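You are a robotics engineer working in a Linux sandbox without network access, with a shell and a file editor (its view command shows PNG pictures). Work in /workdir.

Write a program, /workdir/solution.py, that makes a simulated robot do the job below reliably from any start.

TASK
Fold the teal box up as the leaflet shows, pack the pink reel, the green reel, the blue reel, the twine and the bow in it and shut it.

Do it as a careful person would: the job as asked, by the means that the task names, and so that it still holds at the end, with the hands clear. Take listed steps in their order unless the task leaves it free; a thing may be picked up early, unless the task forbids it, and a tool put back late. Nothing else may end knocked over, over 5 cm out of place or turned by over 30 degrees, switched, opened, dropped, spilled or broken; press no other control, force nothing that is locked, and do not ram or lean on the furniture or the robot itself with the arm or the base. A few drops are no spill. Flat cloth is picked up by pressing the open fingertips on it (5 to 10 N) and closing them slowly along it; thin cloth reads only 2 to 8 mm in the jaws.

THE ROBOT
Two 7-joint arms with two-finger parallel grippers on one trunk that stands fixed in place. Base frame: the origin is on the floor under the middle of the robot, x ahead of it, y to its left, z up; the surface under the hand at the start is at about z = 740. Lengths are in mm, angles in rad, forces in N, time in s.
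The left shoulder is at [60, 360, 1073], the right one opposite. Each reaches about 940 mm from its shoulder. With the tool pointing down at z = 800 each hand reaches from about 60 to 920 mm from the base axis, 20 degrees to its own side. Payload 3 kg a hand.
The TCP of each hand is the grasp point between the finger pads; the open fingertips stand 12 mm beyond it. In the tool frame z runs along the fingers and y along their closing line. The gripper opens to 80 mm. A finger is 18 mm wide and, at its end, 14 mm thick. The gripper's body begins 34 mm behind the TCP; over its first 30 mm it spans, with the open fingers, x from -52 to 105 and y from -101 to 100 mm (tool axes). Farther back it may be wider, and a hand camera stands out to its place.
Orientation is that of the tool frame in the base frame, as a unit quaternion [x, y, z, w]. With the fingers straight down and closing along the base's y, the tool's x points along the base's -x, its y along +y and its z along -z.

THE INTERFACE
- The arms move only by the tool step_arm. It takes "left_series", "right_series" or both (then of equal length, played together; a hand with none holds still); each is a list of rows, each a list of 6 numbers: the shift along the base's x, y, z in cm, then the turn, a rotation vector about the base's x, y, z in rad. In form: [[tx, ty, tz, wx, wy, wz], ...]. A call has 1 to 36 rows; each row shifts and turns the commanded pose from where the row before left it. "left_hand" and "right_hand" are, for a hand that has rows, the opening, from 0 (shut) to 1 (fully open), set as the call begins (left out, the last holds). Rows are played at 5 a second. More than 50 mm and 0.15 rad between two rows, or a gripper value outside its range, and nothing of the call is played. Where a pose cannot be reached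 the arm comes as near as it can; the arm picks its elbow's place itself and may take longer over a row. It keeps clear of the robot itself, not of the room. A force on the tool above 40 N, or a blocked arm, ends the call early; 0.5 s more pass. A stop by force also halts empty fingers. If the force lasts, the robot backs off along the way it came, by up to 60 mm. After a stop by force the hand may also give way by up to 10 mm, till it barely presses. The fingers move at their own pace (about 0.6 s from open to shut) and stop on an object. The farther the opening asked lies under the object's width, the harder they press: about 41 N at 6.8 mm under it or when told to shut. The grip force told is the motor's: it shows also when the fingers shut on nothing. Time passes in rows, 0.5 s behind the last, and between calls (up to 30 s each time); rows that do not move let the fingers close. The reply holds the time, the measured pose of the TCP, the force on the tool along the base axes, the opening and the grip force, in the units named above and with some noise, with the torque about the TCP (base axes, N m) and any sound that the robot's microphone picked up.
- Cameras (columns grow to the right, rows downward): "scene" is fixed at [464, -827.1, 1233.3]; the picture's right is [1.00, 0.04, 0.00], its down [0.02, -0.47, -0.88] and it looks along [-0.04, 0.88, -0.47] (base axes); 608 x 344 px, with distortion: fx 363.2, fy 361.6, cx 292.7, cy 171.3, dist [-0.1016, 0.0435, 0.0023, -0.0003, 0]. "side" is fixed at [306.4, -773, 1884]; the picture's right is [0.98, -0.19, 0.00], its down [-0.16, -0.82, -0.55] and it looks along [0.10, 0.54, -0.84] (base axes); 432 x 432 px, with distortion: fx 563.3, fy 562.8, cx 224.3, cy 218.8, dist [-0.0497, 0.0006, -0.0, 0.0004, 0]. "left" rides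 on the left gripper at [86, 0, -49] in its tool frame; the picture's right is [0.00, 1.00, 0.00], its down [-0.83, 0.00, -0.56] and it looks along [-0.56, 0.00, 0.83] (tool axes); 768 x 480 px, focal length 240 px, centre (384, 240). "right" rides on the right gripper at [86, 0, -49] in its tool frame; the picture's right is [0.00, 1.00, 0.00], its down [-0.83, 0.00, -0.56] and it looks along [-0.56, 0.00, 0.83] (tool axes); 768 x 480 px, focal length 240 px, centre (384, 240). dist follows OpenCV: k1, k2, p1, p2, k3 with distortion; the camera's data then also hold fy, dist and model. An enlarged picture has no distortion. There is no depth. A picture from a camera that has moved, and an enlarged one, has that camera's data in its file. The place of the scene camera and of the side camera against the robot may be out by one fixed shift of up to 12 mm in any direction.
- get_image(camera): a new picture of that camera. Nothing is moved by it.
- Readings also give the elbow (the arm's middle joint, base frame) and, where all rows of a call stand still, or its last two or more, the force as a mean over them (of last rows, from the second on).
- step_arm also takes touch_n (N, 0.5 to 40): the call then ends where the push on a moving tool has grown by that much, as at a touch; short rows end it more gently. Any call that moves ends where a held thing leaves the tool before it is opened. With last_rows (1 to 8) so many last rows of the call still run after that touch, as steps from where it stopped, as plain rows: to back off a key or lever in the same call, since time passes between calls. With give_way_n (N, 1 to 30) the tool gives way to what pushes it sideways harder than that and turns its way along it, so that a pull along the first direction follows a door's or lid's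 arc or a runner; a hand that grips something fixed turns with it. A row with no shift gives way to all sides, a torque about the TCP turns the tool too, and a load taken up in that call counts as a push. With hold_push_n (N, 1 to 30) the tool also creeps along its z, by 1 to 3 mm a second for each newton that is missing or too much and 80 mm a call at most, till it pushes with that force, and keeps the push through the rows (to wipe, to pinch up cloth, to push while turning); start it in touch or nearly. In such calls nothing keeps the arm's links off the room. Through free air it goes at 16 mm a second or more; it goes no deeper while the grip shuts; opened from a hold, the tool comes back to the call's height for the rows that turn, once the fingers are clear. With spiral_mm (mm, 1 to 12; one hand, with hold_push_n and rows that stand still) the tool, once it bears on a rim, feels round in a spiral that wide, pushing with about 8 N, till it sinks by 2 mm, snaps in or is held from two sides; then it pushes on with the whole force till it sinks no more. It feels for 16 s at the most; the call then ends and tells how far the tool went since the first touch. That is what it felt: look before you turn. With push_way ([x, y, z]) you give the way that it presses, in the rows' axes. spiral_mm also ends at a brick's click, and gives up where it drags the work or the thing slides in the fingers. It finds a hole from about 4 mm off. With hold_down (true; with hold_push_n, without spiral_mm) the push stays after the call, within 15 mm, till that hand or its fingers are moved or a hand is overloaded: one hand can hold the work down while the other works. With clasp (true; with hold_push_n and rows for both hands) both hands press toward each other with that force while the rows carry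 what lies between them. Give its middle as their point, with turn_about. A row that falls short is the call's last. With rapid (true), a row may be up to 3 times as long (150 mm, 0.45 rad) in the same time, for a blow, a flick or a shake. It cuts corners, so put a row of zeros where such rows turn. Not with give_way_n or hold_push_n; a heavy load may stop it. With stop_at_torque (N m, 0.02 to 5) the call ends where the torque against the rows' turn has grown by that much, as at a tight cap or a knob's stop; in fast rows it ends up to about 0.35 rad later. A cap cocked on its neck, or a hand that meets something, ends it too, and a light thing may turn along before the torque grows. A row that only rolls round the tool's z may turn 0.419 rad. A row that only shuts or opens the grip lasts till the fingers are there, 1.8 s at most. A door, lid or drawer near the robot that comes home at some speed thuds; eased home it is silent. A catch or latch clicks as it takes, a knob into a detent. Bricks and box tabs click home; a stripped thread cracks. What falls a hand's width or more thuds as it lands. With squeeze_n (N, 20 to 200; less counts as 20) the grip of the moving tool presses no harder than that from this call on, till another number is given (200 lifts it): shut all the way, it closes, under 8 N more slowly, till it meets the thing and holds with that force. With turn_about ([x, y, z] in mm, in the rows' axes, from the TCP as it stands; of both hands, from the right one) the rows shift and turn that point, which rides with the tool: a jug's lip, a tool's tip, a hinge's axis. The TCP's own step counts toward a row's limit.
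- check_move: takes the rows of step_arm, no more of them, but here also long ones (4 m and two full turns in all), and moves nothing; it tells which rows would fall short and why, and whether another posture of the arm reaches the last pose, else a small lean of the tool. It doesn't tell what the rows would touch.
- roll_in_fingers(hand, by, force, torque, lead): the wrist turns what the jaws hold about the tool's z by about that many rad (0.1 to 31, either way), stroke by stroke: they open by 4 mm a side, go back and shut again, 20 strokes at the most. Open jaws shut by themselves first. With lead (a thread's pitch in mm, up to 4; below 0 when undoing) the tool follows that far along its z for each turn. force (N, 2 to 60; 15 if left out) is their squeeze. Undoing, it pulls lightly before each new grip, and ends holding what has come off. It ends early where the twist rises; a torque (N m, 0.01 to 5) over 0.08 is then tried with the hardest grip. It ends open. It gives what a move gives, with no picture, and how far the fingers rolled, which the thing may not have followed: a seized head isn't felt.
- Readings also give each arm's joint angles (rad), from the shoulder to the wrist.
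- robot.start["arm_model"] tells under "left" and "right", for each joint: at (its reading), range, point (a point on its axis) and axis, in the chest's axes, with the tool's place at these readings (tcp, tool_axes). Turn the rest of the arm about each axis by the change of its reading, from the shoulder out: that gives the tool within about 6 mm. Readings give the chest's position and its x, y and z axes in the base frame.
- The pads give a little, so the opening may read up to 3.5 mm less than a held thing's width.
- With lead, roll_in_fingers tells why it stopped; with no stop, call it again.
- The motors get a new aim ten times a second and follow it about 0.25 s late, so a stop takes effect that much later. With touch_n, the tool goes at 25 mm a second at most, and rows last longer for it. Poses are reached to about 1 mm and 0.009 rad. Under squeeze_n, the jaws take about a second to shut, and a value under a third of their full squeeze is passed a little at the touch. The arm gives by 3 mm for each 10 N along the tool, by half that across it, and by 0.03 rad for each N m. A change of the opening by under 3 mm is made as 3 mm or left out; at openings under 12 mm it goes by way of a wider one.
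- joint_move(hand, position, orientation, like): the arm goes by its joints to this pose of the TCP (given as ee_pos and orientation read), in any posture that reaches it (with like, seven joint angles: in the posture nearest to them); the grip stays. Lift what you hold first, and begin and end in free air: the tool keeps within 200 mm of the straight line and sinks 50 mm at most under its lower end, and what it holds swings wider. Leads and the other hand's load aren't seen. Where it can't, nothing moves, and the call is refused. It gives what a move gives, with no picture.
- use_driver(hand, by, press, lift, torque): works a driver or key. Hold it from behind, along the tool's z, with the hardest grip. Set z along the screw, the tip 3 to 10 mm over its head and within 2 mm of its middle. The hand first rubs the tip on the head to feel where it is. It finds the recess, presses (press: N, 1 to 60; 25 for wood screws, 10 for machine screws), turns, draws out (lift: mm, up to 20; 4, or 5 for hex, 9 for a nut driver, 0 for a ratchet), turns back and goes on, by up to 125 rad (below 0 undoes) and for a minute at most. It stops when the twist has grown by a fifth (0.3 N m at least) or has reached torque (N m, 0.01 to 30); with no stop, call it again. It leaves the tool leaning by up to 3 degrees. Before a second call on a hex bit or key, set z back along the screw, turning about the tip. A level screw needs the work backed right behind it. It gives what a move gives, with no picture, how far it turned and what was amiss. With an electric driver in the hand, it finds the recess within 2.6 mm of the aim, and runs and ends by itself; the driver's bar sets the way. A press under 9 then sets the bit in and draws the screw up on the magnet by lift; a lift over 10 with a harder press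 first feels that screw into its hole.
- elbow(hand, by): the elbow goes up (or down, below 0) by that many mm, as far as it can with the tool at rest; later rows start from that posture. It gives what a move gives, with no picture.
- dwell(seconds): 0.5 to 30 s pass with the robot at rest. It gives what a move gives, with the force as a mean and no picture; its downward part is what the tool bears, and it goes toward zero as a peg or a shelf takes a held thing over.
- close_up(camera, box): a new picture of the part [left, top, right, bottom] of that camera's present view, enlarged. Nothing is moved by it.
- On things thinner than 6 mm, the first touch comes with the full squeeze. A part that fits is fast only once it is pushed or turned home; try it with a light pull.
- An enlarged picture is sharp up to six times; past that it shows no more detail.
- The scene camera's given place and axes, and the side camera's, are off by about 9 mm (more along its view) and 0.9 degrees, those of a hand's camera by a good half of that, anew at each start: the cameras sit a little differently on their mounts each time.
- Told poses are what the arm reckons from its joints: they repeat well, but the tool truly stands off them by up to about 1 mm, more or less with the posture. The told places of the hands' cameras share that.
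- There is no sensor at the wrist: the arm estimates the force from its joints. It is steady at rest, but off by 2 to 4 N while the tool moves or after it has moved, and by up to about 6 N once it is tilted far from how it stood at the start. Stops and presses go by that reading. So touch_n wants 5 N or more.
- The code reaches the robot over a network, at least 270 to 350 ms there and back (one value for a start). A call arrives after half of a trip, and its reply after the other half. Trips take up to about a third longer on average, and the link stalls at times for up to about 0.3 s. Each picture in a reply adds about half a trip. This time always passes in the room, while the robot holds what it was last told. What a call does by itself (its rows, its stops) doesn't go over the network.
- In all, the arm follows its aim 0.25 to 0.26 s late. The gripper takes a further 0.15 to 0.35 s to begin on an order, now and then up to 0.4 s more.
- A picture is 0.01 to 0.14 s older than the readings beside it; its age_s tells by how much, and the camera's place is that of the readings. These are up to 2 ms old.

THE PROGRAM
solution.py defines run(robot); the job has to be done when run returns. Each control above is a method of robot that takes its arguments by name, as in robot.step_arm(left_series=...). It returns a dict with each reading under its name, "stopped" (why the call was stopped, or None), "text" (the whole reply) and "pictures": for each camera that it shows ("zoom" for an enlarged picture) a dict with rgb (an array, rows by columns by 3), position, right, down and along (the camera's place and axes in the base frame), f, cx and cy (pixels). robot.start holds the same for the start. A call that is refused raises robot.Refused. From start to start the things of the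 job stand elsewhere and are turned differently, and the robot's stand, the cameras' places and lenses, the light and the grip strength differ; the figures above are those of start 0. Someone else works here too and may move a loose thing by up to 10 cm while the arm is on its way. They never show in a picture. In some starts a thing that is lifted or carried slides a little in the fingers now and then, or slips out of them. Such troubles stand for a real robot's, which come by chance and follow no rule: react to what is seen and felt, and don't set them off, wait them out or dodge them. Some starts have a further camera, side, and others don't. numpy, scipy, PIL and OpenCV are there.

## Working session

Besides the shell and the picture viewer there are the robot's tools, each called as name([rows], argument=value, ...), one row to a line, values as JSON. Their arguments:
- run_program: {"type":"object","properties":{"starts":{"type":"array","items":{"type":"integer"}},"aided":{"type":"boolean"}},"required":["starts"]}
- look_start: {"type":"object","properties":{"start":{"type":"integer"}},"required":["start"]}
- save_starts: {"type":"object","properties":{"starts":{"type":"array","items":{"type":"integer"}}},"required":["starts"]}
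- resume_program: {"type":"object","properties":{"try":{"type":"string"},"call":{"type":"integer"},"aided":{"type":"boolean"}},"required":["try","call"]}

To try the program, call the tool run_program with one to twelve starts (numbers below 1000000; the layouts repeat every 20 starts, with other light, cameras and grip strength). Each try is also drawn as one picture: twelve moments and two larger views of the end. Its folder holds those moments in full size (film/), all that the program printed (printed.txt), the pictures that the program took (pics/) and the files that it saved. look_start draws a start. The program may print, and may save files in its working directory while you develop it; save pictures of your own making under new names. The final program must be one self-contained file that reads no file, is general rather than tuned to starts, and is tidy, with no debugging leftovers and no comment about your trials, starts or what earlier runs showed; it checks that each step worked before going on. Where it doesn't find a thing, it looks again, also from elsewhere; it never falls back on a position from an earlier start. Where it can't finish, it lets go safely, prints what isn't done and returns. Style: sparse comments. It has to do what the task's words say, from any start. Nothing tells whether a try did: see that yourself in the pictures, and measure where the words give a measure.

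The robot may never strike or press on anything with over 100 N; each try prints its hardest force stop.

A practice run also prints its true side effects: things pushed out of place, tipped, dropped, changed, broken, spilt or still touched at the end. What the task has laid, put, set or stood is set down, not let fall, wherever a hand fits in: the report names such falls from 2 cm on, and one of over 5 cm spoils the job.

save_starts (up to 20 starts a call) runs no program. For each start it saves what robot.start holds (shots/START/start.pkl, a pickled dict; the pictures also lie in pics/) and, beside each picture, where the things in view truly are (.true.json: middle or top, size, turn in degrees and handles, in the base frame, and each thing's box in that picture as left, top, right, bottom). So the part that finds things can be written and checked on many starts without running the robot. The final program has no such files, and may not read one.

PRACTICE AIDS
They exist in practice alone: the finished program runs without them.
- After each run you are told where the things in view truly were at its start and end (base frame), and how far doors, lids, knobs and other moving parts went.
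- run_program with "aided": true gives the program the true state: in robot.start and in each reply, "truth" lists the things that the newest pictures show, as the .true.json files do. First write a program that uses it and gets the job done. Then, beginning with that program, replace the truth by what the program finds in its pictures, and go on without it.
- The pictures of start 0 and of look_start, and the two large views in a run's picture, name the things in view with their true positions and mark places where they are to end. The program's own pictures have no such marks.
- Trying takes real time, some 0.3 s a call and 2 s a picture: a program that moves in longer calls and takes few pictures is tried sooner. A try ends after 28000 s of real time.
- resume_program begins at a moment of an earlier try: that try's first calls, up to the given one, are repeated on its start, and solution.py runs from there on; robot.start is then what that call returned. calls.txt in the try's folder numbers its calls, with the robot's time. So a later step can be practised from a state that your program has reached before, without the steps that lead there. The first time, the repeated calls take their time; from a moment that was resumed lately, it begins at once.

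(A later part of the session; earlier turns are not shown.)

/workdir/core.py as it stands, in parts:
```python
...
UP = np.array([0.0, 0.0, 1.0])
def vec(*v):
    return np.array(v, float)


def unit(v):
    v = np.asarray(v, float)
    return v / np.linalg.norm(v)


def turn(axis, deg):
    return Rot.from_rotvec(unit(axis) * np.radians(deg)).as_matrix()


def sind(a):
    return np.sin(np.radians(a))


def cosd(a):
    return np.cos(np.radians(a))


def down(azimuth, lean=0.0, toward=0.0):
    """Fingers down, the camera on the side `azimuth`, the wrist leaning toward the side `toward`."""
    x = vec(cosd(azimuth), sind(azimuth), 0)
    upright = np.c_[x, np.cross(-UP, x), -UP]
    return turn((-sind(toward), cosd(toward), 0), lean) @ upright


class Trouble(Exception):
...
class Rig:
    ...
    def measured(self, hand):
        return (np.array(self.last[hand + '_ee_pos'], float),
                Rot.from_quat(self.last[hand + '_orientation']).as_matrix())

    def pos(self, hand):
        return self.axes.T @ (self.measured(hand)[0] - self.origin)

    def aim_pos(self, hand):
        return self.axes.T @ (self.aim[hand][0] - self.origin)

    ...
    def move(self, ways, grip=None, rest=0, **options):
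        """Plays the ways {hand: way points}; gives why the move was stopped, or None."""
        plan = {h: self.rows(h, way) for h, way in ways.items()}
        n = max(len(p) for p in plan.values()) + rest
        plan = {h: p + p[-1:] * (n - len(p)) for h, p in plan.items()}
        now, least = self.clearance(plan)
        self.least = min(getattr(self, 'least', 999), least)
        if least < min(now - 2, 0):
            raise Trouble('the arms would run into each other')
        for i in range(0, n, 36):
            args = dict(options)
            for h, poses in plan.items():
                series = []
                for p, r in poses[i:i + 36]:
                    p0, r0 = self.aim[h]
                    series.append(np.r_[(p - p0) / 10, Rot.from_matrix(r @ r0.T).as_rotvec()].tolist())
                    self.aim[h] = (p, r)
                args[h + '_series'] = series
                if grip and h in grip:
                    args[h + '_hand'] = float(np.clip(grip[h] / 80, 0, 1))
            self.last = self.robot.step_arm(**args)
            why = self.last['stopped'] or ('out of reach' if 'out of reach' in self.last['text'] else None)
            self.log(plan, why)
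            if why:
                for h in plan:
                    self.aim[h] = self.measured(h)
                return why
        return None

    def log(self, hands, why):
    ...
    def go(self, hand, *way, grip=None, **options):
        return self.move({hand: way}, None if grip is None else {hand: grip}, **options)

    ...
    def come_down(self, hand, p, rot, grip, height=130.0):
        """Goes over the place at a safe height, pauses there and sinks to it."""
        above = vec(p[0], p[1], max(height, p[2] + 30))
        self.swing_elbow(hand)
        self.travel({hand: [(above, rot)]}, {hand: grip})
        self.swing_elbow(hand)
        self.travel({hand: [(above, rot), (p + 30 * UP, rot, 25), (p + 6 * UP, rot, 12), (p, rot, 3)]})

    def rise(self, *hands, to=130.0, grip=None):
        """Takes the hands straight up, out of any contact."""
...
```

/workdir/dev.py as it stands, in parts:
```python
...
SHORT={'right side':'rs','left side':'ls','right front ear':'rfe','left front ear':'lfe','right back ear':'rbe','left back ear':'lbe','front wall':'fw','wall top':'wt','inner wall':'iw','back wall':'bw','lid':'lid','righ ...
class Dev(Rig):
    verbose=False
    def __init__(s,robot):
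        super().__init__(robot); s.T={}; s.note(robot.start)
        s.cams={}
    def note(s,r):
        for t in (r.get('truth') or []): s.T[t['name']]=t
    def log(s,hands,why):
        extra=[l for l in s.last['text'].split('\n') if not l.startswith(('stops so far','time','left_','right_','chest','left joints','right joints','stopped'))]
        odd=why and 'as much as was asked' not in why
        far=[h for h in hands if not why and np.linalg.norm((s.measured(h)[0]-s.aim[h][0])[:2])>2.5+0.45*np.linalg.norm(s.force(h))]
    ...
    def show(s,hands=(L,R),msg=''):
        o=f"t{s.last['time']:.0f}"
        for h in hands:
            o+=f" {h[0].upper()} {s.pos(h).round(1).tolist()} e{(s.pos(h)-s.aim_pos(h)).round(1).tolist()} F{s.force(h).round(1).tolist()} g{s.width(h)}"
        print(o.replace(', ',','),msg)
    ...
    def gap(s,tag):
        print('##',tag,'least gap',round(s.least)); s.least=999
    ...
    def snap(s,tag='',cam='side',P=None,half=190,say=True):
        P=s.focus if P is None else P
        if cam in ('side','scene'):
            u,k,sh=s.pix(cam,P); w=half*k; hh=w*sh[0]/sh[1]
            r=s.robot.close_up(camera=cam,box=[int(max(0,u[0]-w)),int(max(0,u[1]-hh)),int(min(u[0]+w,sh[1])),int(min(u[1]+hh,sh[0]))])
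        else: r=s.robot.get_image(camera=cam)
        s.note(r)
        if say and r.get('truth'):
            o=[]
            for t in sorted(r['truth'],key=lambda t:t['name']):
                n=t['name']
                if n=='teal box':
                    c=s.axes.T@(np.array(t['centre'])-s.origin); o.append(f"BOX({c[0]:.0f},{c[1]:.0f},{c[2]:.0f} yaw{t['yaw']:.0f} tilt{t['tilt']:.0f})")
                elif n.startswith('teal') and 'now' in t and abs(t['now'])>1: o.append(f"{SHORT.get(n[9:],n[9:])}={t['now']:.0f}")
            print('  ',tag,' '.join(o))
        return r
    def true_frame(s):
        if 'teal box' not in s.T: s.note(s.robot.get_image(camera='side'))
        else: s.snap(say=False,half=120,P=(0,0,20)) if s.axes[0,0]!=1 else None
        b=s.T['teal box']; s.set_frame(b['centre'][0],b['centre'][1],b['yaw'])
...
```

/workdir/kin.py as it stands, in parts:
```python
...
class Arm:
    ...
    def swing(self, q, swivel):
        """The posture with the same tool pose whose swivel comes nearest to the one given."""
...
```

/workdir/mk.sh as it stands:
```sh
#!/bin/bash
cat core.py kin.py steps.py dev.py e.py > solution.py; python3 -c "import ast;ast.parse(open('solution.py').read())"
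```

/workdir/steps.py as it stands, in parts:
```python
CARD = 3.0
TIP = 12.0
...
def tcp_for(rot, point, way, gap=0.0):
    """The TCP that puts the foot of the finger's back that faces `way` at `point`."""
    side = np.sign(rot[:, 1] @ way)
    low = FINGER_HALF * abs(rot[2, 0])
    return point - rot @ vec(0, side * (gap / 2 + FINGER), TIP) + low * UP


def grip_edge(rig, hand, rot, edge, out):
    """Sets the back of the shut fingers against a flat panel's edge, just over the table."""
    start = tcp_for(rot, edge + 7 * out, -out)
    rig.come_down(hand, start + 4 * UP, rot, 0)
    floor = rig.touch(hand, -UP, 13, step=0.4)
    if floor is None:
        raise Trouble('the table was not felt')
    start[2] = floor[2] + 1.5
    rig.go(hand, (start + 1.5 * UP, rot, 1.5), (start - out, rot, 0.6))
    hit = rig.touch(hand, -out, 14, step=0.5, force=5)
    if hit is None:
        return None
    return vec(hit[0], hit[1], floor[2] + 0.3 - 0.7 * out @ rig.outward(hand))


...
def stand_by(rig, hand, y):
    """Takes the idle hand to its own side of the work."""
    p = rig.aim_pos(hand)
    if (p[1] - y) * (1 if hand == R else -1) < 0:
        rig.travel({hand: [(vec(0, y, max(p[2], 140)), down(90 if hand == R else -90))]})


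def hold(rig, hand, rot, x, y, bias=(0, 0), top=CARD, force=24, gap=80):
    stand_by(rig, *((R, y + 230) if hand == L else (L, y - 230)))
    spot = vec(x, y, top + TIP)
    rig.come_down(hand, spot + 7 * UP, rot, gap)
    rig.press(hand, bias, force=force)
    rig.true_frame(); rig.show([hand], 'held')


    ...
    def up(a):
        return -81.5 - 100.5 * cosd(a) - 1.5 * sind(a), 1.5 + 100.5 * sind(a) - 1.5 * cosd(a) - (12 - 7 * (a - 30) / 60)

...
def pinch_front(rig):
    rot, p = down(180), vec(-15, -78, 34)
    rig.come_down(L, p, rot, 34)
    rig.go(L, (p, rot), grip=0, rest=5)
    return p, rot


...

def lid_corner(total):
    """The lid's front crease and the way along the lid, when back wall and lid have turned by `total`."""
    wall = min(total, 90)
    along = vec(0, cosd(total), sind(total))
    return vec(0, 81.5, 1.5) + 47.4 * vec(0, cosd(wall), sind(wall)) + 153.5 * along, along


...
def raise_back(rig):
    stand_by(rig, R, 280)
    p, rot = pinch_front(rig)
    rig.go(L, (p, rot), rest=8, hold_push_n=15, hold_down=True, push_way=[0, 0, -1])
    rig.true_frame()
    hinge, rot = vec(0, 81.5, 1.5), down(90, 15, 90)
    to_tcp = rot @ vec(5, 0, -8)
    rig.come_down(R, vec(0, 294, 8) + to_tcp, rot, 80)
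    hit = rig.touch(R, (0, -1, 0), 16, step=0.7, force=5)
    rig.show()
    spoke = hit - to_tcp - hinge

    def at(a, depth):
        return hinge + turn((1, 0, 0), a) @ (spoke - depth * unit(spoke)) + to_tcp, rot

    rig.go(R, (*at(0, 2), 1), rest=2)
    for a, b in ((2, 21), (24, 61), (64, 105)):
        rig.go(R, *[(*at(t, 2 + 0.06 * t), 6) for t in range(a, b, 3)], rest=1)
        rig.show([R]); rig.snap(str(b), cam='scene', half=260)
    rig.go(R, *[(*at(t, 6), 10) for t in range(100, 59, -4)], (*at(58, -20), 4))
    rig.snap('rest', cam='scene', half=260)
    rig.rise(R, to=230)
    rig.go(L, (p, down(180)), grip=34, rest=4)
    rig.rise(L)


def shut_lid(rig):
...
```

```bash
cd /workdir && cat > e.py <<'E'
def main(g):
    g.true_frame(); g.focus=(0,230,40)
    hinge, rot = vec(0, 81.5, 1.5), down(90, 15, 90)
    to_tcp = rot @ vec(5, 0, -8)
    hit=g.pos(R); spoke = hit - to_tcp - hinge
    def at(a, depth):
        return hinge + turn((1, 0, 0), a) @ (spoke - depth * unit(spoke)) + to_tcp, rot
    for d in (2,4,6):
        g.go(R, (*at(0, d), 1), rest=2); g.show()
    for a, b in ((1, 4), (4, 9), (10,21),(24,61),(64,105)):
        g.go(R, *[(*at(t, 6 + 0.04 * t), 5) for t in range(a, b, 1 if a<20 else 3)], rest=1)
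        g.show(); g.snap(str(b), cam='scene', half=200 if a<20 else 300)
E
./mk.sh
```

```text
(no output)
```

resume_program(try="runs/050_start2", call=273, aided=true)

```text
start 2: the program ran to its end; ended at 737 s after 16 calls; force stops 0; side effects: rb box front is still touched; rb box inner is still touched; picture: runs/051_start2/film.png
truly, at the start (base frame, mm): teal box middle [528.0, -179.0, 741.0], turned 178.0 degrees; pink reel middle [709.0, 117.0, 757.0], turned 62.0 degrees; teal box inside top [528.0, -181.0, 743.0], turned 178.0 degrees; green reel middle [635.0, 66.0, 757.0], turned 62.0 degrees; blue reel middle [635.0, 157.0, 757.0], turned 62.0 degrees; twine middle [561.0, 106.0, 757.0], turned 62.0 degrees; bow middle [561.0, 196.0, 757.0], turned 62.0 degrees; teal box back wall middle [524.0, -284.0, 741.0], turned to -0.0 degrees (shut 90.0, open 0.0); teal box left back ear middle [634.0, -288.0, 741.0], turned to 0.0 degrees (shut 90.0, open 0.0); teal box left side middle [638.0, -183.0, 741.0], turned to 0.0 degrees (shut 90.0, open 0.0); yellow t-shirt middle [601.0, 409.0, 770.0], its own corners (two of the hem, then the upper outer ends) [[571.0, 397.0, 751.0], [596.0, 392.0, 741.0], [661.0, 324.0, 741.0], [578.0, 510.0, 742.0]], the middle of its top edge [647.0, 427.0, 742.0], 22% lying open; teal box lid middle [521.0, -384.0, 741.0], turned to 0.0 degrees (shut 90.0, open 0.0); gift wrap work board middle [617.0, 121.0, 744.0], turned 62.0 degrees; teal box left lid wing middle [621.0, -391.0, 741.0], turned to 0.0 degrees (shut 90.0, open 0.0); teal box right back ear middle [415.0, -279.0, 741.0], turned to 0.0 degrees (shut 90.0, open 0.0); teal box right side middle [418.0, -175.0, 741.0],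 turned to 0.0 degrees (shut 90.0, open 0.0)
truly, at the end (base frame, mm): teal box middle [506.0, -107.0, 742.0], turned -179.0 degrees; pink reel middle [709.0, 117.0, 757.0], turned 62.0 degrees; teal box inside top [506.0, -108.0, 743.0], turned -179.0 degrees; green reel middle [635.0, 66.0, 757.0], turned 62.0 degrees; blue reel middle [635.0, 157.0, 757.0], turned 62.0 degrees; twine middle [561.0, 106.0, 757.0], turned 62.0 degrees; teal box inner wall middle [505.0, -31.0, 766.0], turned to 98.4 degrees (shut 90.0, open 0.0); teal box front wall middle [505.0, -25.0, 765.0], turned to 89.6 degrees (shut 90.0, open 0.0); teal box wall top middle [505.0, -28.0, 789.0], turned to 82.1 degrees (shut 90.0, open 0.0); teal box left front ear middle [563.0, -27.0, 766.0], turned to 89.6 degrees (shut 90.0, open 0.0); teal box right front ear middle [447.0, -29.0, 766.0], turned to 89.6 degrees (shut 90.0, open 0.0); teal box left side middle [593.0, -105.0, 765.0], turned to 88.8 degrees (shut 90.0, open 0.0); teal box right side middle [419.0, -108.0, 765.0], turned to 88.8 degrees (shut 90.0, open 0.0); teal box left back ear middle [568.0, -181.0, 765.0], turned to 95.1 degrees (shut 90.0, open 0.0); teal box right back ear middle [447.0, -184.0, 765.0], turned to 93.2 degrees (shut 90.0, open 0.0); gift wrap work board middle [617.0, 121.0, 744.0], turned 62.0 degrees
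truly, parts that move: teal box back wall turns from 90 (shut) to 0 (open) degrees: -0 at the start, -0 to -0 on the way, -0 at the end; teal box left back ear turns from 90 (shut) to 0 (open) degrees: 0 at the start, 0 to 95.1 on the way, 95.1 at the end; teal box left side turns from 90 (shut) to 0 (open) degrees: 0 at the start, 0 to 88.8 on the way, 88.8 at the end; teal box lid turns from 90 (shut) to 0 (open) degrees: 0 at the start, 0 to 0.1 on the way, 0 at the end; teal box left lid wing turns from 90 (shut) to 0 (open) degrees: 0 at the start, 0 to 96.3 on the way, 96.3 at the end; teal box right back ear turns from 90 (shut) to 0 (open) degrees: 0 at the start, 0 to 93.2 on the way, 93.2 at the end; teal box right side turns from 90 (shut) to 0 (open) degrees: 0 at the start, 0 to 88.8 on the way, 88.8 at the end; teal box right lid wing turns from 90 (shut) to 0 (open) degrees: 94.7 at the start, 94.6 to 94.7 on the way, 94.6 at the end
t702 L [-14.6,-79.0,34.3] e[0.0,0.0,0.0] F[0.6,-3.5,15.2] g9.5 R [-0.2,292.9,14.4] e[-0.0,2.1,-0.8] F[-0.3,5.3,1.5] g79.6 
t704 L [-14.6,-79.0,34.3] e[0.0,0.0,0.0] F[0.7,-3.4,15.1] g9.5 R [-0.8,291.3,16.0] e[-0.6,2.4,0.8] F[-0.6,5.4,3.3] g79.6 
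t706 L [-14.6,-79.2,34.3] e[-0.0,-0.2,0.0] F[0.8,-4.0,15.2] g9.5 R [-0.4,289.9,15.6] e[-0.3,3.0,0.5] F[-1.4,8.0,1.9] g79.6 
t708 L [-14.6,-79.3,34.3] e[-0.0,-0.3,0.0] F[0.6,-3.9,15.3] g9.5 R [0.5,286.2,24.7] e[0.7,0.1,-0.7] F[-1.0,0.9,0.3] g79.6 
   4 BOX(-0,-1,1 yaw-179 tilt0) fw=90 iw=98 lw=96 ls=89 fl=119 rfe=90 rw=95 wt=82
t711 L [-14.7,-79.2,34.3] e[-0.1,-0.2,0.0] F[0.4,-4.0,15.5] g9.5 R [-0.2,283.2,41.8] e[0.0,-0.4,-0.8] F[0.2,0.2,-0.8] g79.6 
   9 BOX(-0,-1,2 yaw-179 tilt0) fw=90 iw=98 lw=96 ls=89 fl=109 rfe=90 rw=95 wt=82
t715 L [-14.7,-79.2,34.3] e[-0.1,-0.2,0.0] F[0.3,-3.6,15.2] g9.5 R [-0.5,271.3,81.4] e[-0.3,-0.3,-0.8] F[-0.6,0.3,-0.1] g79.6 
   21 BOX(-0,-1,2 yaw-179 tilt0) fw=90 iw=98 lw=96 ls=89 fl=99 rfe=90 rw=95 wt=82
t725 L [-14.7,-79.1,34.2] e[-0.1,-0.1,-0.1] F[0.2,-3.1,15.1] g9.5 R [-1.2,180.5,179.9] e[-1.1,0.2,-1.4] F[1.3,0.2,0.1] g79.6 
   61 BOX(0,0,2 yaw-179 tilt0) fw=90 iw=98 lbe=95 lfe=90 ls=89 rbe=93 rfe=90 rs=89 wt=82
t736 L [-14.7,-79.0,34.2] e[-0.1,0.0,-0.1] F[0.2,-3.0,15.0] g9.5 R [0.1,38.0,194.4] e[0.2,0.1,-1.3] F[0.1,1.1,1.5] g79.6 
   105 BOX(0,0,2 yaw-179 tilt0) fw=90 iw=98 lbe=95 lfe=90 ls=89 rbe=93 rfe=90 rs=89 wt=82
```

```bash
cd /workdir
python3 - <<'E'
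s=open('steps.py').read()
s=s.replace("def grip_edge(rig, hand, rot, edge, out):","def grip_edge(rig, hand, rot, edge, out, gap=0):").replace("start = tcp_for(rot, edge + 7 * out, -out)\n    rig.come_down(hand, start + 4 * UP, rot, 0)","start = tcp_for(rot, edge + 7 * out, -out, gap)\n    rig.come_down(hand, start + 4 * UP, rot, gap)")
a=s.index("    hinge, rot = vec(0, 81.5, 1.5), down(90, 15, 90)"); b=s.index("    rig.rise(R, to=230)")
s=s[:a]+'''    rot, out = down(180), vec(0, 1, 0)
    foot = grip_edge(rig, R, rot, vec(0, 282.5, 0), out, gap=80)
    rig.show()

    def at(total, depth):
        sink = np.interp(total, (35, 70), (0, 11))
        return foot + lid_corner(total)[0] - lid_corner(0)[0] - depth * (cosd(total) * out + sind(total) * UP) - sink * UP, rot

    rig.go(R, (*at(0, -1), 1), (*at(0, 4), 1.7), rest=2)
    rig.show()
    for a, b in ((2, 21), (24, 61), (64, 105)):
        rig.go(R, *[(*at(t, np.interp(t, (0, 30, 70), (4, 6, 2))), 5) for t in range(a, b, 3)], rest=1)
        rig.show([R]); rig.snap(str(b), cam='scene', half=260)
    rig.go(R, *[(*at(t, 0), 10) for t in range(100, 51, -4)], (at(52, 0)[0] + 50 * out, rot, 6))
    rig.snap('rest', cam='scene', half=260)
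'''+s[b:]
open('steps.py','w').write(s)
E
cat > e.py <<'E'
def main(g):
    g.true_frame()
    g.focus=(0,100,80)
    raise_back(g); g.gap('raise'); g.true_frame()
    g.focus=(0,0,50)
    shut_lid(g); g.gap('shut')
E
./mk.sh
```

```text
(no output)
```

resume_program(try="runs/049_start2", call=263, aided=true)

```text
start 2: the program ran to its end; ended at 812 s after 53 calls; force stops 0; side effects: none; picture: runs/052_start2/film.png
truly, at the start (base frame, mm): teal box middle [528.0, -179.0, 741.0], turned 178.0 degrees; pink reel middle [709.0, 117.0, 757.0], turned 62.0 degrees; teal box inside top [528.0, -181.0, 743.0], turned 178.0 degrees; green reel middle [635.0, 66.0, 757.0], turned 62.0 degrees; blue reel middle [635.0, 157.0, 757.0], turned 62.0 degrees; twine middle [561.0, 106.0, 757.0], turned 62.0 degrees; bow middle [561.0, 196.0, 757.0], turned 62.0 degrees; teal box back wall middle [524.0, -284.0, 741.0], turned to -0.0 degrees (shut 90.0, open 0.0); teal box left back ear middle [634.0, -288.0, 741.0], turned to 0.0 degrees (shut 90.0, open 0.0); teal box left side middle [638.0, -183.0, 741.0], turned to 0.0 degrees (shut 90.0, open 0.0); yellow t-shirt middle [601.0, 409.0, 770.0], its own corners (two of the hem, then the upper outer ends) [[571.0, 397.0, 751.0], [596.0, 392.0, 741.0], [661.0, 324.0, 741.0], [578.0, 510.0, 742.0]], the middle of its top edge [647.0, 427.0, 742.0], 22% lying open; teal box lid middle [521.0, -384.0, 741.0], turned to 0.0 degrees (shut 90.0, open 0.0); gift wrap work board middle [617.0, 121.0, 744.0], turned 62.0 degrees; teal box left lid wing middle [621.0, -391.0, 741.0], turned to 0.0 degrees (shut 90.0, open 0.0); teal box right back ear middle [415.0, -279.0, 741.0], turned to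 0.0 degrees (shut 90.0, open 0.0); teal box right side middle [418.0, -175.0, 741.0], turned to 0.0 degrees (shut 90.0, open 0.0)
truly, at the end (base frame, mm): teal box middle [505.0, -105.0, 741.0], turned -179.0 degrees; pink reel middle [709.0, 117.0, 757.0], turned 62.0 degrees; teal box inside top [505.0, -107.0, 743.0], turned -179.0 degrees; green reel middle [635.0, 66.0, 757.0], turned 62.0 degrees; blue reel middle [635.0, 157.0, 757.0], turned 62.0 degrees; twine middle [561.0, 106.0, 757.0], turned 62.0 degrees; bow middle [561.0, 196.0, 757.0], turned 62.0 degrees; teal box wall top middle [504.0, -27.0, 789.0], turned to 81.6 degrees (shut 90.0, open 0.0); teal box inner wall middle [504.0, -30.0, 766.0], turned to 97.4 degrees (shut 90.0, open 0.0); teal box front wall middle [504.0, -23.0, 765.0], turned to 89.4 degrees (shut 90.0, open 0.0); teal box left front ear middle [561.0, -25.0, 766.0], turned to 89.6 degrees (shut 90.0, open 0.0); teal box right front ear middle [446.0, -28.0, 766.0], turned to 89.6 degrees (shut 90.0, open 0.0); teal box left side middle [592.0, -103.0, 765.0], turned to 88.9 degrees (shut 90.0, open 0.0); teal box right side middle [418.0, -107.0, 765.0], turned to 88.9 degrees (shut 90.0, open 0.0); teal box left back ear middle [568.0, -180.0, 765.0], turned to 95.0 degrees (shut 90.0, open 0.0); teal box right back ear middle [447.0, -183.0, 765.0], turned to 93.2 degrees (shut 90.0, open 0.0)
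truly, parts that move: teal box back wall turns from 90 (shut) to 0 (open) degrees: -0 at the start, -0 to 5.8 on the way, 5.8 at the end; teal box left back ear turns from 90 (shut) to 0 (open) degrees: 0 at the start, 0 to 95.1 on the way, 95 at the end; teal box left side turns from 90 (shut) to 0 (open) degrees: 0 at the start, 0 to 88.9 on the way, 88.9 at the end; teal box lid turns from 90 (shut) to 0 (open) degrees: 0 at the start, 0 to 46.4 on the way, 19.7 at the end; teal box left lid wing turns from 90 (shut) to 0 (open) degrees: 0 at the start, 0 to 96.3 on the way, 96.3 at the end; teal box right back ear turns from 90 (shut) to 0 (open) degrees: 0 at the start, 0 to 93.2 on the way, 93.2 at the end; teal box right side turns from 90 (shut) to 0 (open) degrees: 0 at the start, 0 to 88.9 on the way, 88.9 at the end; teal box right lid wing turns from 90 (shut) to 0 (open) degrees: 94.7 at the start, 94.6 to 94.7 on the way, 94.6 at the end
t711 L [-15.0,-78.9,34.4] e[-1.0,0.2,0.4] F[2.6,-2.9,15.8] g9.5 R [0.2,335.4,13.4] e[0.0,0.0,0.0] F[-0.1,1.9,0.2] g79.6 
t713 L [-15.1,-78.9,34.4] e[-1.1,0.1,0.4] F[2.5,-3.3,15.2] g9.5 R [-0.4,334.8,12.9] e[-0.5,3.3,0.3] F[0.7,8.8,1.5] g78.5 
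t718 R [-0.5,320.4,79.7] e[-0.7,2.0,0.2] F[-0.1,6.1,2.5] g78.9 
   21 BOX(-1,-2,1 yaw-179 tilt0) fw=90 iw=99 lw=96 ls=89 lid=14 fl=103 rfe=90 rs=89 wt=82
t726 R [-0.6,233.2,176.7] e[-0.8,-0.3,0.6] F[1.5,2.4,0.0] g79.6 
   61 BOX(-1,-1,3 yaw-179 tilt1) fw=90 iw=99 ls=89 lid=46 fl=100 rfe=90 rw=95 rs=89 wt=82
t736 R [0.9,100.6,197.1] e[0.7,0.1,0.5] F[0.9,0.6,1.8] g79.6 
   105 BOX(-1,0,1 yaw-179 tilt0) fw=90 iw=99 lbe=95 lfe=90 ls=89 rbe=93 rfe=90 rs=89 wt=82
   rest BOX(-1,0,1 yaw-179 tilt0) fw=90 iw=99 lbe=95 lfe=90 ls=89 fl=99 rfe=90 rs=89 wt=82
## raise least gap 29
t764 L [-0.1,-76.8,65.3] e[-1.8,1.4,-0.3] F[-2.1,0.3,23.5] g79.6 held
t786 L [0.5,-77.2,65.1] e[-1.2,1.0,-0.5] F[-1.7,0.0,25.0] g79.6 R [0.6,0.4,166.3] e[0.6,0.3,0.3] F[-0.2,-0.2,1.2] g79.6 
   130 BOX(0,0,2 yaw-179 tilt0) fw=89 iw=98 lbe=95 lfe=90 ls=89 rbe=93 rfe=90 rs=89 wt=82
   left off BOX(2,-1,1 yaw-179 tilt0) fw=89 iw=97 lbe=95 lfe=90 ls=89 rfe=90 rs=89 wt=82
t795 R [-0.5,-40.8,113.0] e[-0.5,-0.1,-0.4] F[0.4,0.6,1.6] g79.6 
   159 BOX(2,-1,1 yaw-179 tilt0) fw=89 iw=97 lbe=95 lfe=90 ls=89 rfe=90 rs=89 wt=82
t798 R [-0.2,-47.7,94.3] e[-0.2,-0.1,-0.6] F[0.2,0.5,2.3] g79.6 
   167 BOX(2,-1,1 yaw-179 tilt0) fw=89 iw=97 lbe=95 lfe=90 ls=89 rbe=93 rfe=90 rs=89 wt=82
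t802 R [-1.0,-51.6,75.1] e[-1.0,0.2,-0.5] F[-1.3,1.1,0.8] g79.6 
   175 BOX(2,-1,1 yaw-179 tilt0) fw=89 iw=97 lbe=95 lfe=90 ls=89 rbe=93 rfe=90 rs=89 wt=82
t804 R [-0.6,-52.3,60.3] e[-0.6,0.8,-0.5] F[-0.5,-0.1,2.1] g79.6 
   181 BOX(2,-1,1 yaw-179 tilt0) fw=89 iw=97 lbe=95 lfe=90 ls=89 rbe=93 rfe=90 rs=89 wt=82
t807 R [-1.0,-52.7,52.3] e[-1.0,0.4,-0.5] F[-0.1,-0.4,1.8] g79.6 
   pressed BOX(2,-1,1 yaw-179 tilt0) fw=89 iw=97 lbe=95 lfe=90 ls=89 rbe=93 rfe=90 rs=89 wt=82
t812 R [-0.4,-50.0,84.8] e[-0.4,-0.0,-0.5] F[-0.3,0.3,-0.9] g79.6 
   eased BOX(2,-1,1 yaw-179 tilt0) fw=89 iw=97 lbe=95 lfe=90 ls=89 rbe=93 rfe=90 rs=89 wt=82
## shut least gap 49
```

```bash
cd /workdir
python3 - <<'E'
s=open('steps.py').read()
a=s.index("def lid_corner(")
s=s[:a]+'''def on_lid(wall, lid, s, off=CARD / 2):
    """The point `s` from the hinge and `off` outside the lid, for these angles of back wall and lid."""
    e = wall + lid
    return vec(0, 81.5 + 47.4 * cosd(wall) + s * cosd(e) + off * sind(e), 1.5 + 47.4 * sind(wall) + s * sind(e) - off * cosd(e))


def poke(wall, lid, s, off=0.0, step=6):
    """The way point at which the right hand's fingertips bear on the lid from outside."""
    rot = down(90, 35, 90)
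    side = np.clip((wall + lid - 145) / 8, -1, 1)
    return on_lid(wall, lid, s, CARD / 2 + 3 + off) - rot @ vec(5.5 * side, 0, TIP - 3), rot, step


def lift_lid(rig):
    stand_by(rig, R, 280)
    p, rot = pinch_front(rig)
    rig.go(L, (p, rot), rest=8, hold_push_n=15, hold_down=True, push_way=[0, 0, -1])
    rig.true_frame()
    rot, out = down(180), vec(0, 1, 0)
    foot = grip_edge(rig, R, rot, vec(0, 282.5, 0), out, gap=80)

    def at(e, depth):
        sink = np.interp(e, (35, 70), (0, 6))
        return foot + on_lid(0.2 * e, 0.8 * e, 153.5 - depth - sink, 0) - on_lid(0, 0, 153.5, 0), rot, 5

    rig.go(R, (*at(0, -1)[:2], 1), (*at(0, 4)[:2], 1.7), rest=2)
    for a, b in ((2, 21), (24, 61), (64, 98)):
        rig.go(R, *[at(e, 4) for e in range(a, b, 3)], rest=1)
        rig.show([R]); rig.snap(str(b), cam='scene', half=260)
    rig.go(R, *[at(e, 0) for e in range(94, 45, -4)], (at(46, 0)[0] + 50 * out, rot, 6))
    rig.snap('rest', cam='scene', half=260)
    rig.rise(R, to=200)
    rig.go(L, (p, down(180)), grip=34, rest=4)
    rig.rise(L)


def raise_back(rig):
    hold(rig, L, down(-90, 30, -90), 0, -78, top=53)
    rig.come_down(R, *poke(3, 15, 140, 25)[:2], 80, height=200)
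    rig.go(R, *[poke(3 + (e - 18) / 5, e - 3 - (e - 18) / 5, 132) for e in range(18, 83, 4)], rest=1)
    rig.show([R]); rig.snap('82', cam='scene', half=260)
    rig.go(R, poke(16, 66, 24), rest=1)
    rig.show([R]); rig.snap('down', cam='scene', half=260)
    arc = [poke(w, np.interp(w, (16, 45), (66, 42)), 24, step=4) for w in range(20, 93, 6)]
    rig.go(R, *arc[:6], rest=1)
    rig.show([R]); rig.snap('50', cam='scene', half=260)
    rig.go(R, *arc[6:], rest=1)
    rig.show([R]); rig.snap('92', cam='scene', half=260)
    rig.go(R, *arc[:3:-1], poke(40, 30, 50, 45))
    rig.snap('rest', cam='scene', half=260)


def shut_lid(rig):
    rig.go(R, *[poke(w, 36, 55) for w in range(40, 91, 5)], poke(90, 42, 55), rest=1)
    rig.show(); rig.snap('130', cam='scene')
    rig.go(L, (rig.aim_pos(L) + 20 * UP, None, 8), (vec(0, -200, 120), None))
    rig.snap('left off', cam='scene')
    for a, b in ((44, 69), (70, 77), (78, 85), (86, 91)):
        rig.go(R, *[poke(89, t + 1, 55, step=2) for t in range(a, b, 2)], rest=1)
        rig.show([R]); rig.snap(str(b), cam='scene')
    rig.go(R, poke(90, 90, 55, -8, step=2), rest=2)
    rig.show([R]); rig.snap('pressed', cam='scene')
    rig.go(R, *[poke(90, t, 55, step=2) for t in range(90, 75, -2)], rest=4)
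    rig.show([R]); rig.snap('eased', cam='scene')
'''
open('steps.py','w').write(s)
s=open('dev.py').read()
s=s.replace("elif n.startswith('teal') and 'now' in t and abs(t['now'])>1:","elif n.startswith('teal') and 'now' in t and abs(t['now'])>1 and (s.only is None or SHORT.get(n[9:]) in s.only):").replace("    verbose=False\n","    verbose=False; only=None\n")
open('dev.py','w').write(s)
E
cat > e.py <<'E'
def main(g):
    g.true_frame(); g.only='bw lid fl rw lw rbe lbe'.split()
    g.focus=(0,100,80)
    lift_lid(g); g.gap('lift'); g.true_frame()
    raise_back(g); g.gap('raise')
    g.focus=(0,0,50)
    shut_lid(g); g.gap('shut')
E
./mk.sh
```

```text
(no output)
```

resume_program(try="runs/049_start2", call=263, aided=true)

```text
start 2: the program ran to its end; ended at 832 s after 62 calls; force stops 1, the hardest at 56 N; side effects: rb board was pushed out of place; picture: runs/053_start2/film.png
truly, at the start (base frame, mm): teal box middle [528.0, -179.0, 741.0], turned 178.0 degrees; pink reel middle [709.0, 117.0, 757.0], turned 62.0 degrees; teal box inside top [528.0, -181.0, 743.0], turned 178.0 degrees; green reel middle [635.0, 66.0, 757.0], turned 62.0 degrees; blue reel middle [635.0, 157.0, 757.0], turned 62.0 degrees; twine middle [561.0, 106.0, 757.0], turned 62.0 degrees; bow middle [561.0, 196.0, 757.0], turned 62.0 degrees; teal box back wall middle [524.0, -284.0, 741.0], turned to -0.0 degrees (shut 90.0, open 0.0); teal box left back ear middle [634.0, -288.0, 741.0], turned to 0.0 degrees (shut 90.0, open 0.0); teal box left side middle [638.0, -183.0, 741.0], turned to 0.0 degrees (shut 90.0, open 0.0); yellow t-shirt middle [601.0, 409.0, 770.0], its own corners (two of the hem, then the upper outer ends) [[571.0,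 397.0, 751.0], [596.0, 392.0, 741.0], [661.0, 324.0, 741.0], [578.0, 510.0, 742.0]], the middle of its top edge [647.0, 427.0, 742.0], 22% lying open; teal box lid middle [521.0, -384.0, 741.0], turned to 0.0 degrees (shut 90.0, open 0.0); gift wrap work board middle [617.0, 121.0, 744.0], turned 62.0 degrees; teal box left lid wing middle [621.0, -391.0, 741.0], turned to 0.0 degrees (shut 90.0, open 0.0); teal box right back ear middle [415.0, -279.0, 741.0], turned to 0.0 degrees (shut 90.0, open 0.0); teal box right side middle [418.0, -175.0, 741.0], turned to 0.0 degrees (shut 90.0, open 0.0)
truly, at the end (base frame, mm): teal box middle [482.0, 108.0, 742.0], turned -176.0 degrees; pink reel middle [743.0, 181.0, 757.0], turned 43.0 degrees; green reel middle [656.0, 157.0, 757.0], turned 43.0 degrees; blue reel middle [685.0, 242.0, 757.0], turned 43.0 degrees; teal box lid flap middle [497.0, -122.0, 853.0], turned to 99.2 degrees (shut 90.0, open 0.0); teal box lid middle [494.0, -78.0, 791.0], turned to 40.4 degrees (shut 90.0, open 0.0); teal box left lid wing middle [574.0, -64.0, 807.0], turned to 96.3 degrees (shut 90.0, open 0.0); teal box right lid wing middle [413.0, -74.0, 807.0], turned to 94.6 degrees (shut 90.0, open 0.0); teal box left side middle [569.0, 114.0, 765.0], turned to 88.9 degrees (shut 90.0, open 0.0); teal box left back ear middle [548.0, 37.0, 765.0], turned to 94.8 degrees (shut 90.0, open 0.0); teal box wall top middle [477.0, 187.0, 789.0], turned to 81.5 degrees (shut 90.0, open 0.0); teal box inner wall middle [478.0, 183.0, 766.0], turned to 97.5 degrees (shut 90.0, open 0.0); teal box front wall middle [477.0, 190.0, 765.0], turned to 89.4 degrees (shut 90.0, open 0.0); teal box right back ear middle [427.0, 28.0, 765.0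], turned to 92.9 degrees (shut 90.0, open 0.0); teal box right side middle [396.0, 103.0, 765.0], turned to 88.9 degrees (shut 90.0, open 0.0); teal box back wall middle [489.0, 3.0, 742.0], turned to -0.0 degrees (shut 90.0, open 0.0)
truly, parts that move: teal box back wall turns from 90 (shut) to 0 (open) degrees: -0 at the start, -0.7 to -0 on the way, -0 at the end; teal box left back ear turns from 90 (shut) to 0 (open) degrees: 0 at the start, 0 to 95.1 on the way, 94.8 at the end; teal box left side turns from 90 (shut) to 0 (open) degrees: 0 at the start, 0 to 88.9 on the way, 88.9 at the end; teal box lid turns from 90 (shut) to 0 (open) degrees: 0 at the start, 0 to 90.7 on the way, 40.4 at the end; teal box left lid wing turns from 90 (shut) to 0 (open) degrees: 0 at the start, 0 to 96.3 on the way, 96.3 at the end; teal box right back ear turns from 90 (shut) to 0 (open) degrees: 0 at the start, 0 to 93.2 on the way, 92.9 at the end; teal box right side turns from 90 (shut) to 0 (open) degrees: 0 at the start, 0 to 88.9 on the way, 88.9 at the end; teal box right lid wing turns from 90 (shut) to 0 (open) degrees: 94.7 at the start, 94.6 to 94.7 on the way, 94.6 at the end
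t716 R [-0.1,325.7,67.7] e[0.1,2.1,0.7] F[0.9,8.5,3.1] g78.5 
   21 BOX(0,0,1 yaw-179 tilt0) lid=12 fl=102 rw=95
t724 R [-0.6,254.9,148.4] e[-0.3,0.2,0.2] F[2.4,2.6,2.5] g79.6 
   61 BOX(-1,0,1 yaw-179 tilt0) lid=61 fl=99 rw=95
t731 R [0.4,162.8,171.0] e[0.7,-0.2,0.3] F[0.2,1.1,1.5] g79.6 
   98 BOX(-1,0,2 yaw-179 tilt0) lid=91 fl=99 rw=95
   rest BOX(-1,0,2 yaw-179 tilt0) lbe=95 lid=41 fl=99
## lift least gap 51
t763 L [0.1,-79.2,64.6] e[-1.7,1.0,-0.7] F[-1.3,0.8,24.0] g79.6 held
t779 R [1.0,159.8,149.3] e[1.0,0.2,0.6] F[-0.2,2.4,0.6] g79.6 
   82 BOX(1,-0,2 yaw-179 tilt1) lw=96 lid=77 fl=99 rw=95
t783 R [-1.5,151.5,86.7] e[-1.5,7.0,44.8] F[-1.0,0.0,-0.2] g79.6 stopped in row 14 (right hand): the force on the tool passed its limit at 56 N (the readings are from after the stop); the commanded pose is now the measured on
t783 R [-1.5,151.5,86.7] e[0.0,0.0,0.0] F[-1.0,0.0,-0.2] g79.6 
   down BOX(2,-65,2 yaw-178 tilt0) lw=96 lid=50 fl=100 rw=95
t789 R [-0.4,125.9,66.2] e[-0.4,0.6,0.0] F[-1.3,2.3,-0.2] g79.6 
   50 BOX(1,-111,2 yaw-179 tilt0) lbe=95 lw=96 lid=40 fl=99 rbe=93 rw=95
t794 R [0.3,76.9,73.9] e[0.3,0.8,0.4] F[0.9,3.0,0.8] g79.6 
   92 BOX(4,-153,2 yaw-179 tilt0) lbe=95 lw=96 lid=44 fl=99 rbe=93 rw=95
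   rest BOX(4,-153,2 yaw-179 tilt0) lbe=95 lw=96 lid=42 fl=99 rbe=93 rw=95
## raise least gap 121
t808 L [-0.7,-79.3,64.3] e[-2.5,0.9,-1.0] F[2.8,-1.6,0.3] g79.6 R [0.0,59.3,98.2] e[0.0,1.6,1.2] F[0.1,2.2,1.1] g79.6 
   130 BOX(7,-184,2 yaw-179 tilt0) lbe=95 lw=96 lid=44 fl=99 rbe=93 rw=95
   left off BOX(7,-184,2 yaw-179 tilt0) lw=96 lid=44 fl=99 rw=95
t817 R [-0.3,34.9,85.6] e[-0.3,1.2,1.4] F[-1.2,1.1,-0.4] g79.6 
   69 BOX(21,-214,2 yaw-176 tilt0) lbe=95 lw=96 lid=40 fl=99 rbe=93 rw=95
t819 R [0.2,31.8,77.8] e[0.2,1.1,0.7] F[-0.5,0.8,-0.1] g79.6 
   77 BOX(21,-214,2 yaw-176 tilt0) lbe=95 lw=96 lid=40 fl=99 rbe=93 rw=95
t822 R [-0.6,30.6,70.9] e[-0.6,1.9,1.3] F[0.3,-0.3,0.6] g79.6 
   85 BOX(21,-214,2 yaw-176 tilt0) lbe=95 lw=96 lid=40 fl=99 rbe=93 rw=95
t824 R [0.2,28.9,65.0] e[0.2,0.9,1.1] F[-0.3,0.3,1.1] g79.6 
   91 BOX(21,-214,2 yaw-176 tilt0) lbe=95 lw=96 lid=40 fl=99 rbe=93 rw=95
t827 R [-0.0,28.2,56.9] e[-0.0,1.0,1.0] F[0.3,1.5,0.8] g79.6 
   pressed BOX(21,-214,2 yaw-176 tilt0) lbe=95 lw=96 lid=40 fl=99 rbe=93 rw=95
t831 R [0.0,31.1,77.7] e[0.0,1.2,0.6] F[-0.5,-0.7,0.4] g79.6 
   eased BOX(21,-214,2 yaw-176 tilt0) lbe=95 lw=96 lid=40 fl=99 rbe=93 rw=95
## shut least gap 106
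```

```bash
cd /workdir
python3 - <<'E'
s=open('core.py').read()
s=s.replace('''                    self.aim[h] = self.measured(h)
                return why''','''                    self.aim[h] = self.measured(h)
                if 'passed its limit' in why:
                    raise Trouble('a hand met more force than it should')
                return why''')
open('core.py','w').write(s)
s=open('steps.py').read()
s=s.replace("on_lid(0.2 * e, 0.8 * e, 153.5 - depth - sink, 0)","on_lid(0.15 * e, 0.85 * e, 153.5 - depth - sink / 2, 0)")
s=s.replace("((2, 21), (24, 61), (64, 98))","((2, 21), (24, 64))").replace("range(94, 45, -4)], (at(46, 0)[0] + 50 * out","range(60, 29, -4)], (at(30, 0)[0] + 30 * out")
a=s.index("def raise_back(")
s=s[:a]+'''def swing(e):
    """The angles of back wall and lid when the lid is pushed round to `e` degrees."""
    wall = np.interp(e, (25, 52, 134), (0, 10, 90))
    return wall, e - wall


def raise_back(rig):
    hold(rig, L, down(-90, 30, -90), 0, -78, top=53)
    rig.come_down(R, *poke(0, 15, 175, 8)[:2], 80, height=200)
    rig.go(R, poke(0, 15, 128, 8))
    for a, b in ((15, 53), (55, 92), (95, 136)):
        rig.go(R, *[poke(*swing(e), 128) for e in range(a, b, 4)], rest=1)
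        rig.show([R]); rig.snap(str(b), cam='scene', half=260)
    rig.go(R, *[poke(*swing(e), 128, step=10) for e in range(131, 49, -4)])
    rig.snap('rest', cam='scene', half=260)


def shut_lid(rig):
    rig.go(R, *[poke(*swing(e), 128) for e in range(55, 136, 4)], rest=1)
    rig.show(); rig.snap('135', cam='scene')
    rig.go(L, (rig.aim_pos(L) + 20 * UP, None, 8), (vec(0, -200, 120), None))
    rig.snap('left off', cam='scene')
    for a, b in ((46, 69), (70, 77), (78, 85), (86, 91)):
        rig.go(R, *[poke(89, t + 1, 128, step=3) for t in range(a, b, 2)], rest=1)
        rig.show([R]); rig.snap(str(b), cam='scene')
    rig.go(R, poke(90, 90, 128, -8, step=2), rest=2)
    rig.show([R]); rig.snap('pressed', cam='scene')
    rig.go(R, *[poke(90, t, 128, step=2) for t in range(90, 79, -2)], rest=4)
    rig.show([R]); rig.snap('eased', cam='scene')
'''
open('steps.py','w').write(s)
E
./mk.sh
```

```text
(no output)
```

resume_program(try="runs/049_start2", call=263, aided=true)

```text
start 2: the program ran to its end; ended at 828 s after 59 calls; force stops 0; side effects: none; picture: runs/054_start2/film.png
truly, at the start (base frame, mm): teal box middle [528.0, -179.0, 741.0], turned 178.0 degrees; pink reel middle [709.0, 117.0, 757.0], turned 62.0 degrees; teal box inside top [528.0, -181.0, 743.0], turned 178.0 degrees; green reel middle [635.0, 66.0, 757.0], turned 62.0 degrees; blue reel middle [635.0, 157.0, 757.0], turned 62.0 degrees; twine middle [561.0, 106.0, 757.0], turned 62.0 degrees; bow middle [561.0, 196.0, 757.0], turned 62.0 degrees; teal box back wall middle [524.0, -284.0, 741.0], turned to -0.0 degrees (shut 90.0, open 0.0); teal box left back ear middle [634.0, -288.0, 741.0], turned to 0.0 degrees (shut 90.0, open 0.0);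 teal box left side middle [638.0, -183.0, 741.0], turned to 0.0 degrees (shut 90.0, open 0.0); yellow t-shirt middle [601.0, 409.0, 770.0], its own corners (two of the hem, then the upper outer ends) [[571.0, 397.0, 751.0], [596.0, 392.0, 741.0], [661.0, 324.0, 741.0], [578.0, 510.0, 742.0]], the middle of its top edge [647.0, 427.0, 742.0], 22% lying open; teal box lid middle [521.0, -384.0, 741.0], turned to 0.0 degrees (shut 90.0, open 0.0); gift wrap work board middle [617.0, 121.0, 744.0], turned 62.0 degrees; teal box left lid wing middle [621.0, -391.0, 741.0], turned to 0.0 degrees (shut 90.0, open 0.0); teal box right back ear middle [415.0, -279.0, 741.0], turned to 0.0 degrees (shut 90.0, open 0.0); teal box right side middle [418.0, -175.0, 741.0], turned to 0.0 degrees (shut 90.0, open 0.0)
truly, at the end (base frame, mm): teal box middle [506.0, -104.0, 741.0], turned -179.0 degrees; pink reel middle [709.0, 117.0, 757.0], turned 62.0 degrees; teal box inside top [506.0, -106.0, 743.0], turned -179.0 degrees; green reel middle [635.0, 66.0, 757.0], turned 62.0 degrees; blue reel middle [635.0, 157.0, 757.0], turned 62.0 degrees; twine middle [561.0, 106.0, 757.0], turned 62.0 degrees; bow middle [561.0, 196.0, 757.0], turned 62.0 degrees; teal box wall top middle [504.0, -26.0, 789.0], turned to 81.5 degrees (shut 90.0, open 0.0); teal box inner wall middle [504.0, -29.0, 766.0], turned to 97.5 degrees (shut 90.0, open 0.0); teal box front wall middle [504.0, -22.0, 765.0], turned to 89.4 degrees (shut 90.0, open 0.0); teal box left front ear middle [562.0, -24.0, 766.0], turned to 89.6 degrees (shut 90.0, open 0.0); teal box right front ear middle [446.0, -27.0, 766.0], turned to 89.6 degrees (shut 90.0, open 0.0); teal box left side middle [593.0, -102.0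, 765.0], turned to 88.9 degrees (shut 90.0, open 0.0); teal box right side middle [419.0, -106.0, 765.0], turned to 88.9 degrees (shut 90.0, open 0.0); teal box left back ear middle [568.0, -178.0, 765.0], turned to 95.2 degrees (shut 90.0, open 0.0); teal box right back ear middle [447.0, -182.0, 765.0], turned to 93.3 degrees (shut 90.0, open 0.0)
truly, parts that move: teal box back wall turns from 90 (shut) to 0 (open) degrees: -0 at the start, -0.9 to -0 on the way, -0.9 at the end; teal box left back ear turns from 90 (shut) to 0 (open) degrees: 0 at the start, 0 to 95.2 on the way, 95.2 at the end; teal box left side turns from 90 (shut) to 0 (open) degrees: 0 at the start, 0 to 88.9 on the way, 88.9 at the end; teal box lid turns from 90 (shut) to 0 (open) degrees: 0 at the start, 0 to 92.1 on the way, 30.6 at the end; teal box left lid wing turns from 90 (shut) to 0 (open) degrees: 0 at the start, 0 to 96.3 on the way, 96.3 at the end; teal box right back ear turns from 90 (shut) to 0 (open) degrees: 0 at the start, 0 to 93.3 on the way, 93.3 at the end; teal box right side turns from 90 (shut) to 0 (open) degrees: 0 at the start, 0 to 88.9 on the way, 88.9 at the end; teal box right lid wing turns from 90 (shut) to 0 (open) degrees: 94.7 at the start, 94.6 to 94.7 on the way, 94.6 at the end
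t717 R [-0.7,325.7,66.4] e[-0.1,2.2,0.3] F[0.3,8.8,2.5] g78.5 
   21 BOX(-0,-1,1 yaw-179 tilt0) lw=96 lid=12 fl=102
t725 R [-0.9,248.6,152.0] e[-0.2,-0.6,0.7] F[1.3,2.3,2.2] g79.6 
   64 BOX(-1,-1,1 yaw-179 tilt0) lw=96 lid=63 fl=99
   rest BOX(-1,0,2 yaw-179 tilt0) lbe=95 lid=25 fl=99
## lift least gap 51
t753 L [0.2,-78.6,65.0] e[-1.8,1.3,-0.3] F[-0.3,-0.8,23.8] g79.6 held
t768 R [0.2,220.8,111.1] e[0.2,-1.1,0.8] F[0.1,1.2,-0.6] g79.6 
   53 BOX(-0,-1,3 yaw-179 tilt1) lw=96 lid=45 fl=99 rw=95
t773 R [0.1,124.7,169.6] e[0.1,-0.4,0.6] F[-0.4,1.6,0.2] g79.6 
   92 BOX(-0,-1,3 yaw-179 tilt1) lw=96 lid=84 fl=99 rw=95
t779 R [0.2,3.2,147.9] e[0.2,-0.6,1.1] F[-1.2,1.4,1.2] g79.6 
   136 BOX(-0,-1,2 yaw-179 tilt0) lw=96 lid=92 fl=99
   rest BOX(-0,-1,2 yaw-179 tilt0) lw=96 lid=31 fl=98 rw=95
## raise least gap 54
t801 L [0.5,-79.4,64.8] e[-1.5,0.5,-0.5] F[-0.5,-1.4,23.4] g79.6 R [0.4,3.2,148.3] e[0.4,-0.6,1.5] F[-0.9,1.4,0.1] g79.6 
   135 BOX(-0,-1,2 yaw-179 tilt0) lbe=95 rbe=93
   left off BOX(1,-2,1 yaw-179 tilt0) lbe=95 rbe=93
t810 R [-0.6,-34.6,112.6] e[-0.6,-0.6,1.1] F[0.9,1.5,0.5] g79.6 
   69 BOX(1,-2,1 yaw-179 tilt0) lbe=95 rbe=93
t813 R [-1.2,-41.1,95.8] e[-1.2,-1.0,1.0] F[0.6,1.0,0.9] g79.6 
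   77 BOX(1,-2,1 yaw-179 tilt0) lbe=95 rbe=93
t816 R [-0.8,-45.1,78.2] e[-0.8,-1.2,0.9] F[0.0,0.3,1.3] g79.6 
   85 BOX(1,-2,1 yaw-179 tilt0) lbe=95 rbe=93
t819 R [-0.8,-45.4,65.0] e[-0.8,-0.4,1.1] F[0.5,-1.4,1.1] g79.6 
   91 BOX(1,-2,1 yaw-179 tilt0) lbe=95 rbe=93
t822 R [-0.6,-46.8,57.2] e[-0.6,-1.0,1.3] F[0.6,-1.0,1.1] g79.6 
   pressed BOX(1,-2,1 yaw-179 tilt0) lbe=95 rbe=93
t828 R [-0.6,-43.8,87.6] e[-0.6,-0.7,1.5] F[0.8,0.5,-0.6] g79.6 
   eased BOX(1,-2,1 yaw-179 tilt0) lbe=95 rbe=93
## shut least gap 55
```

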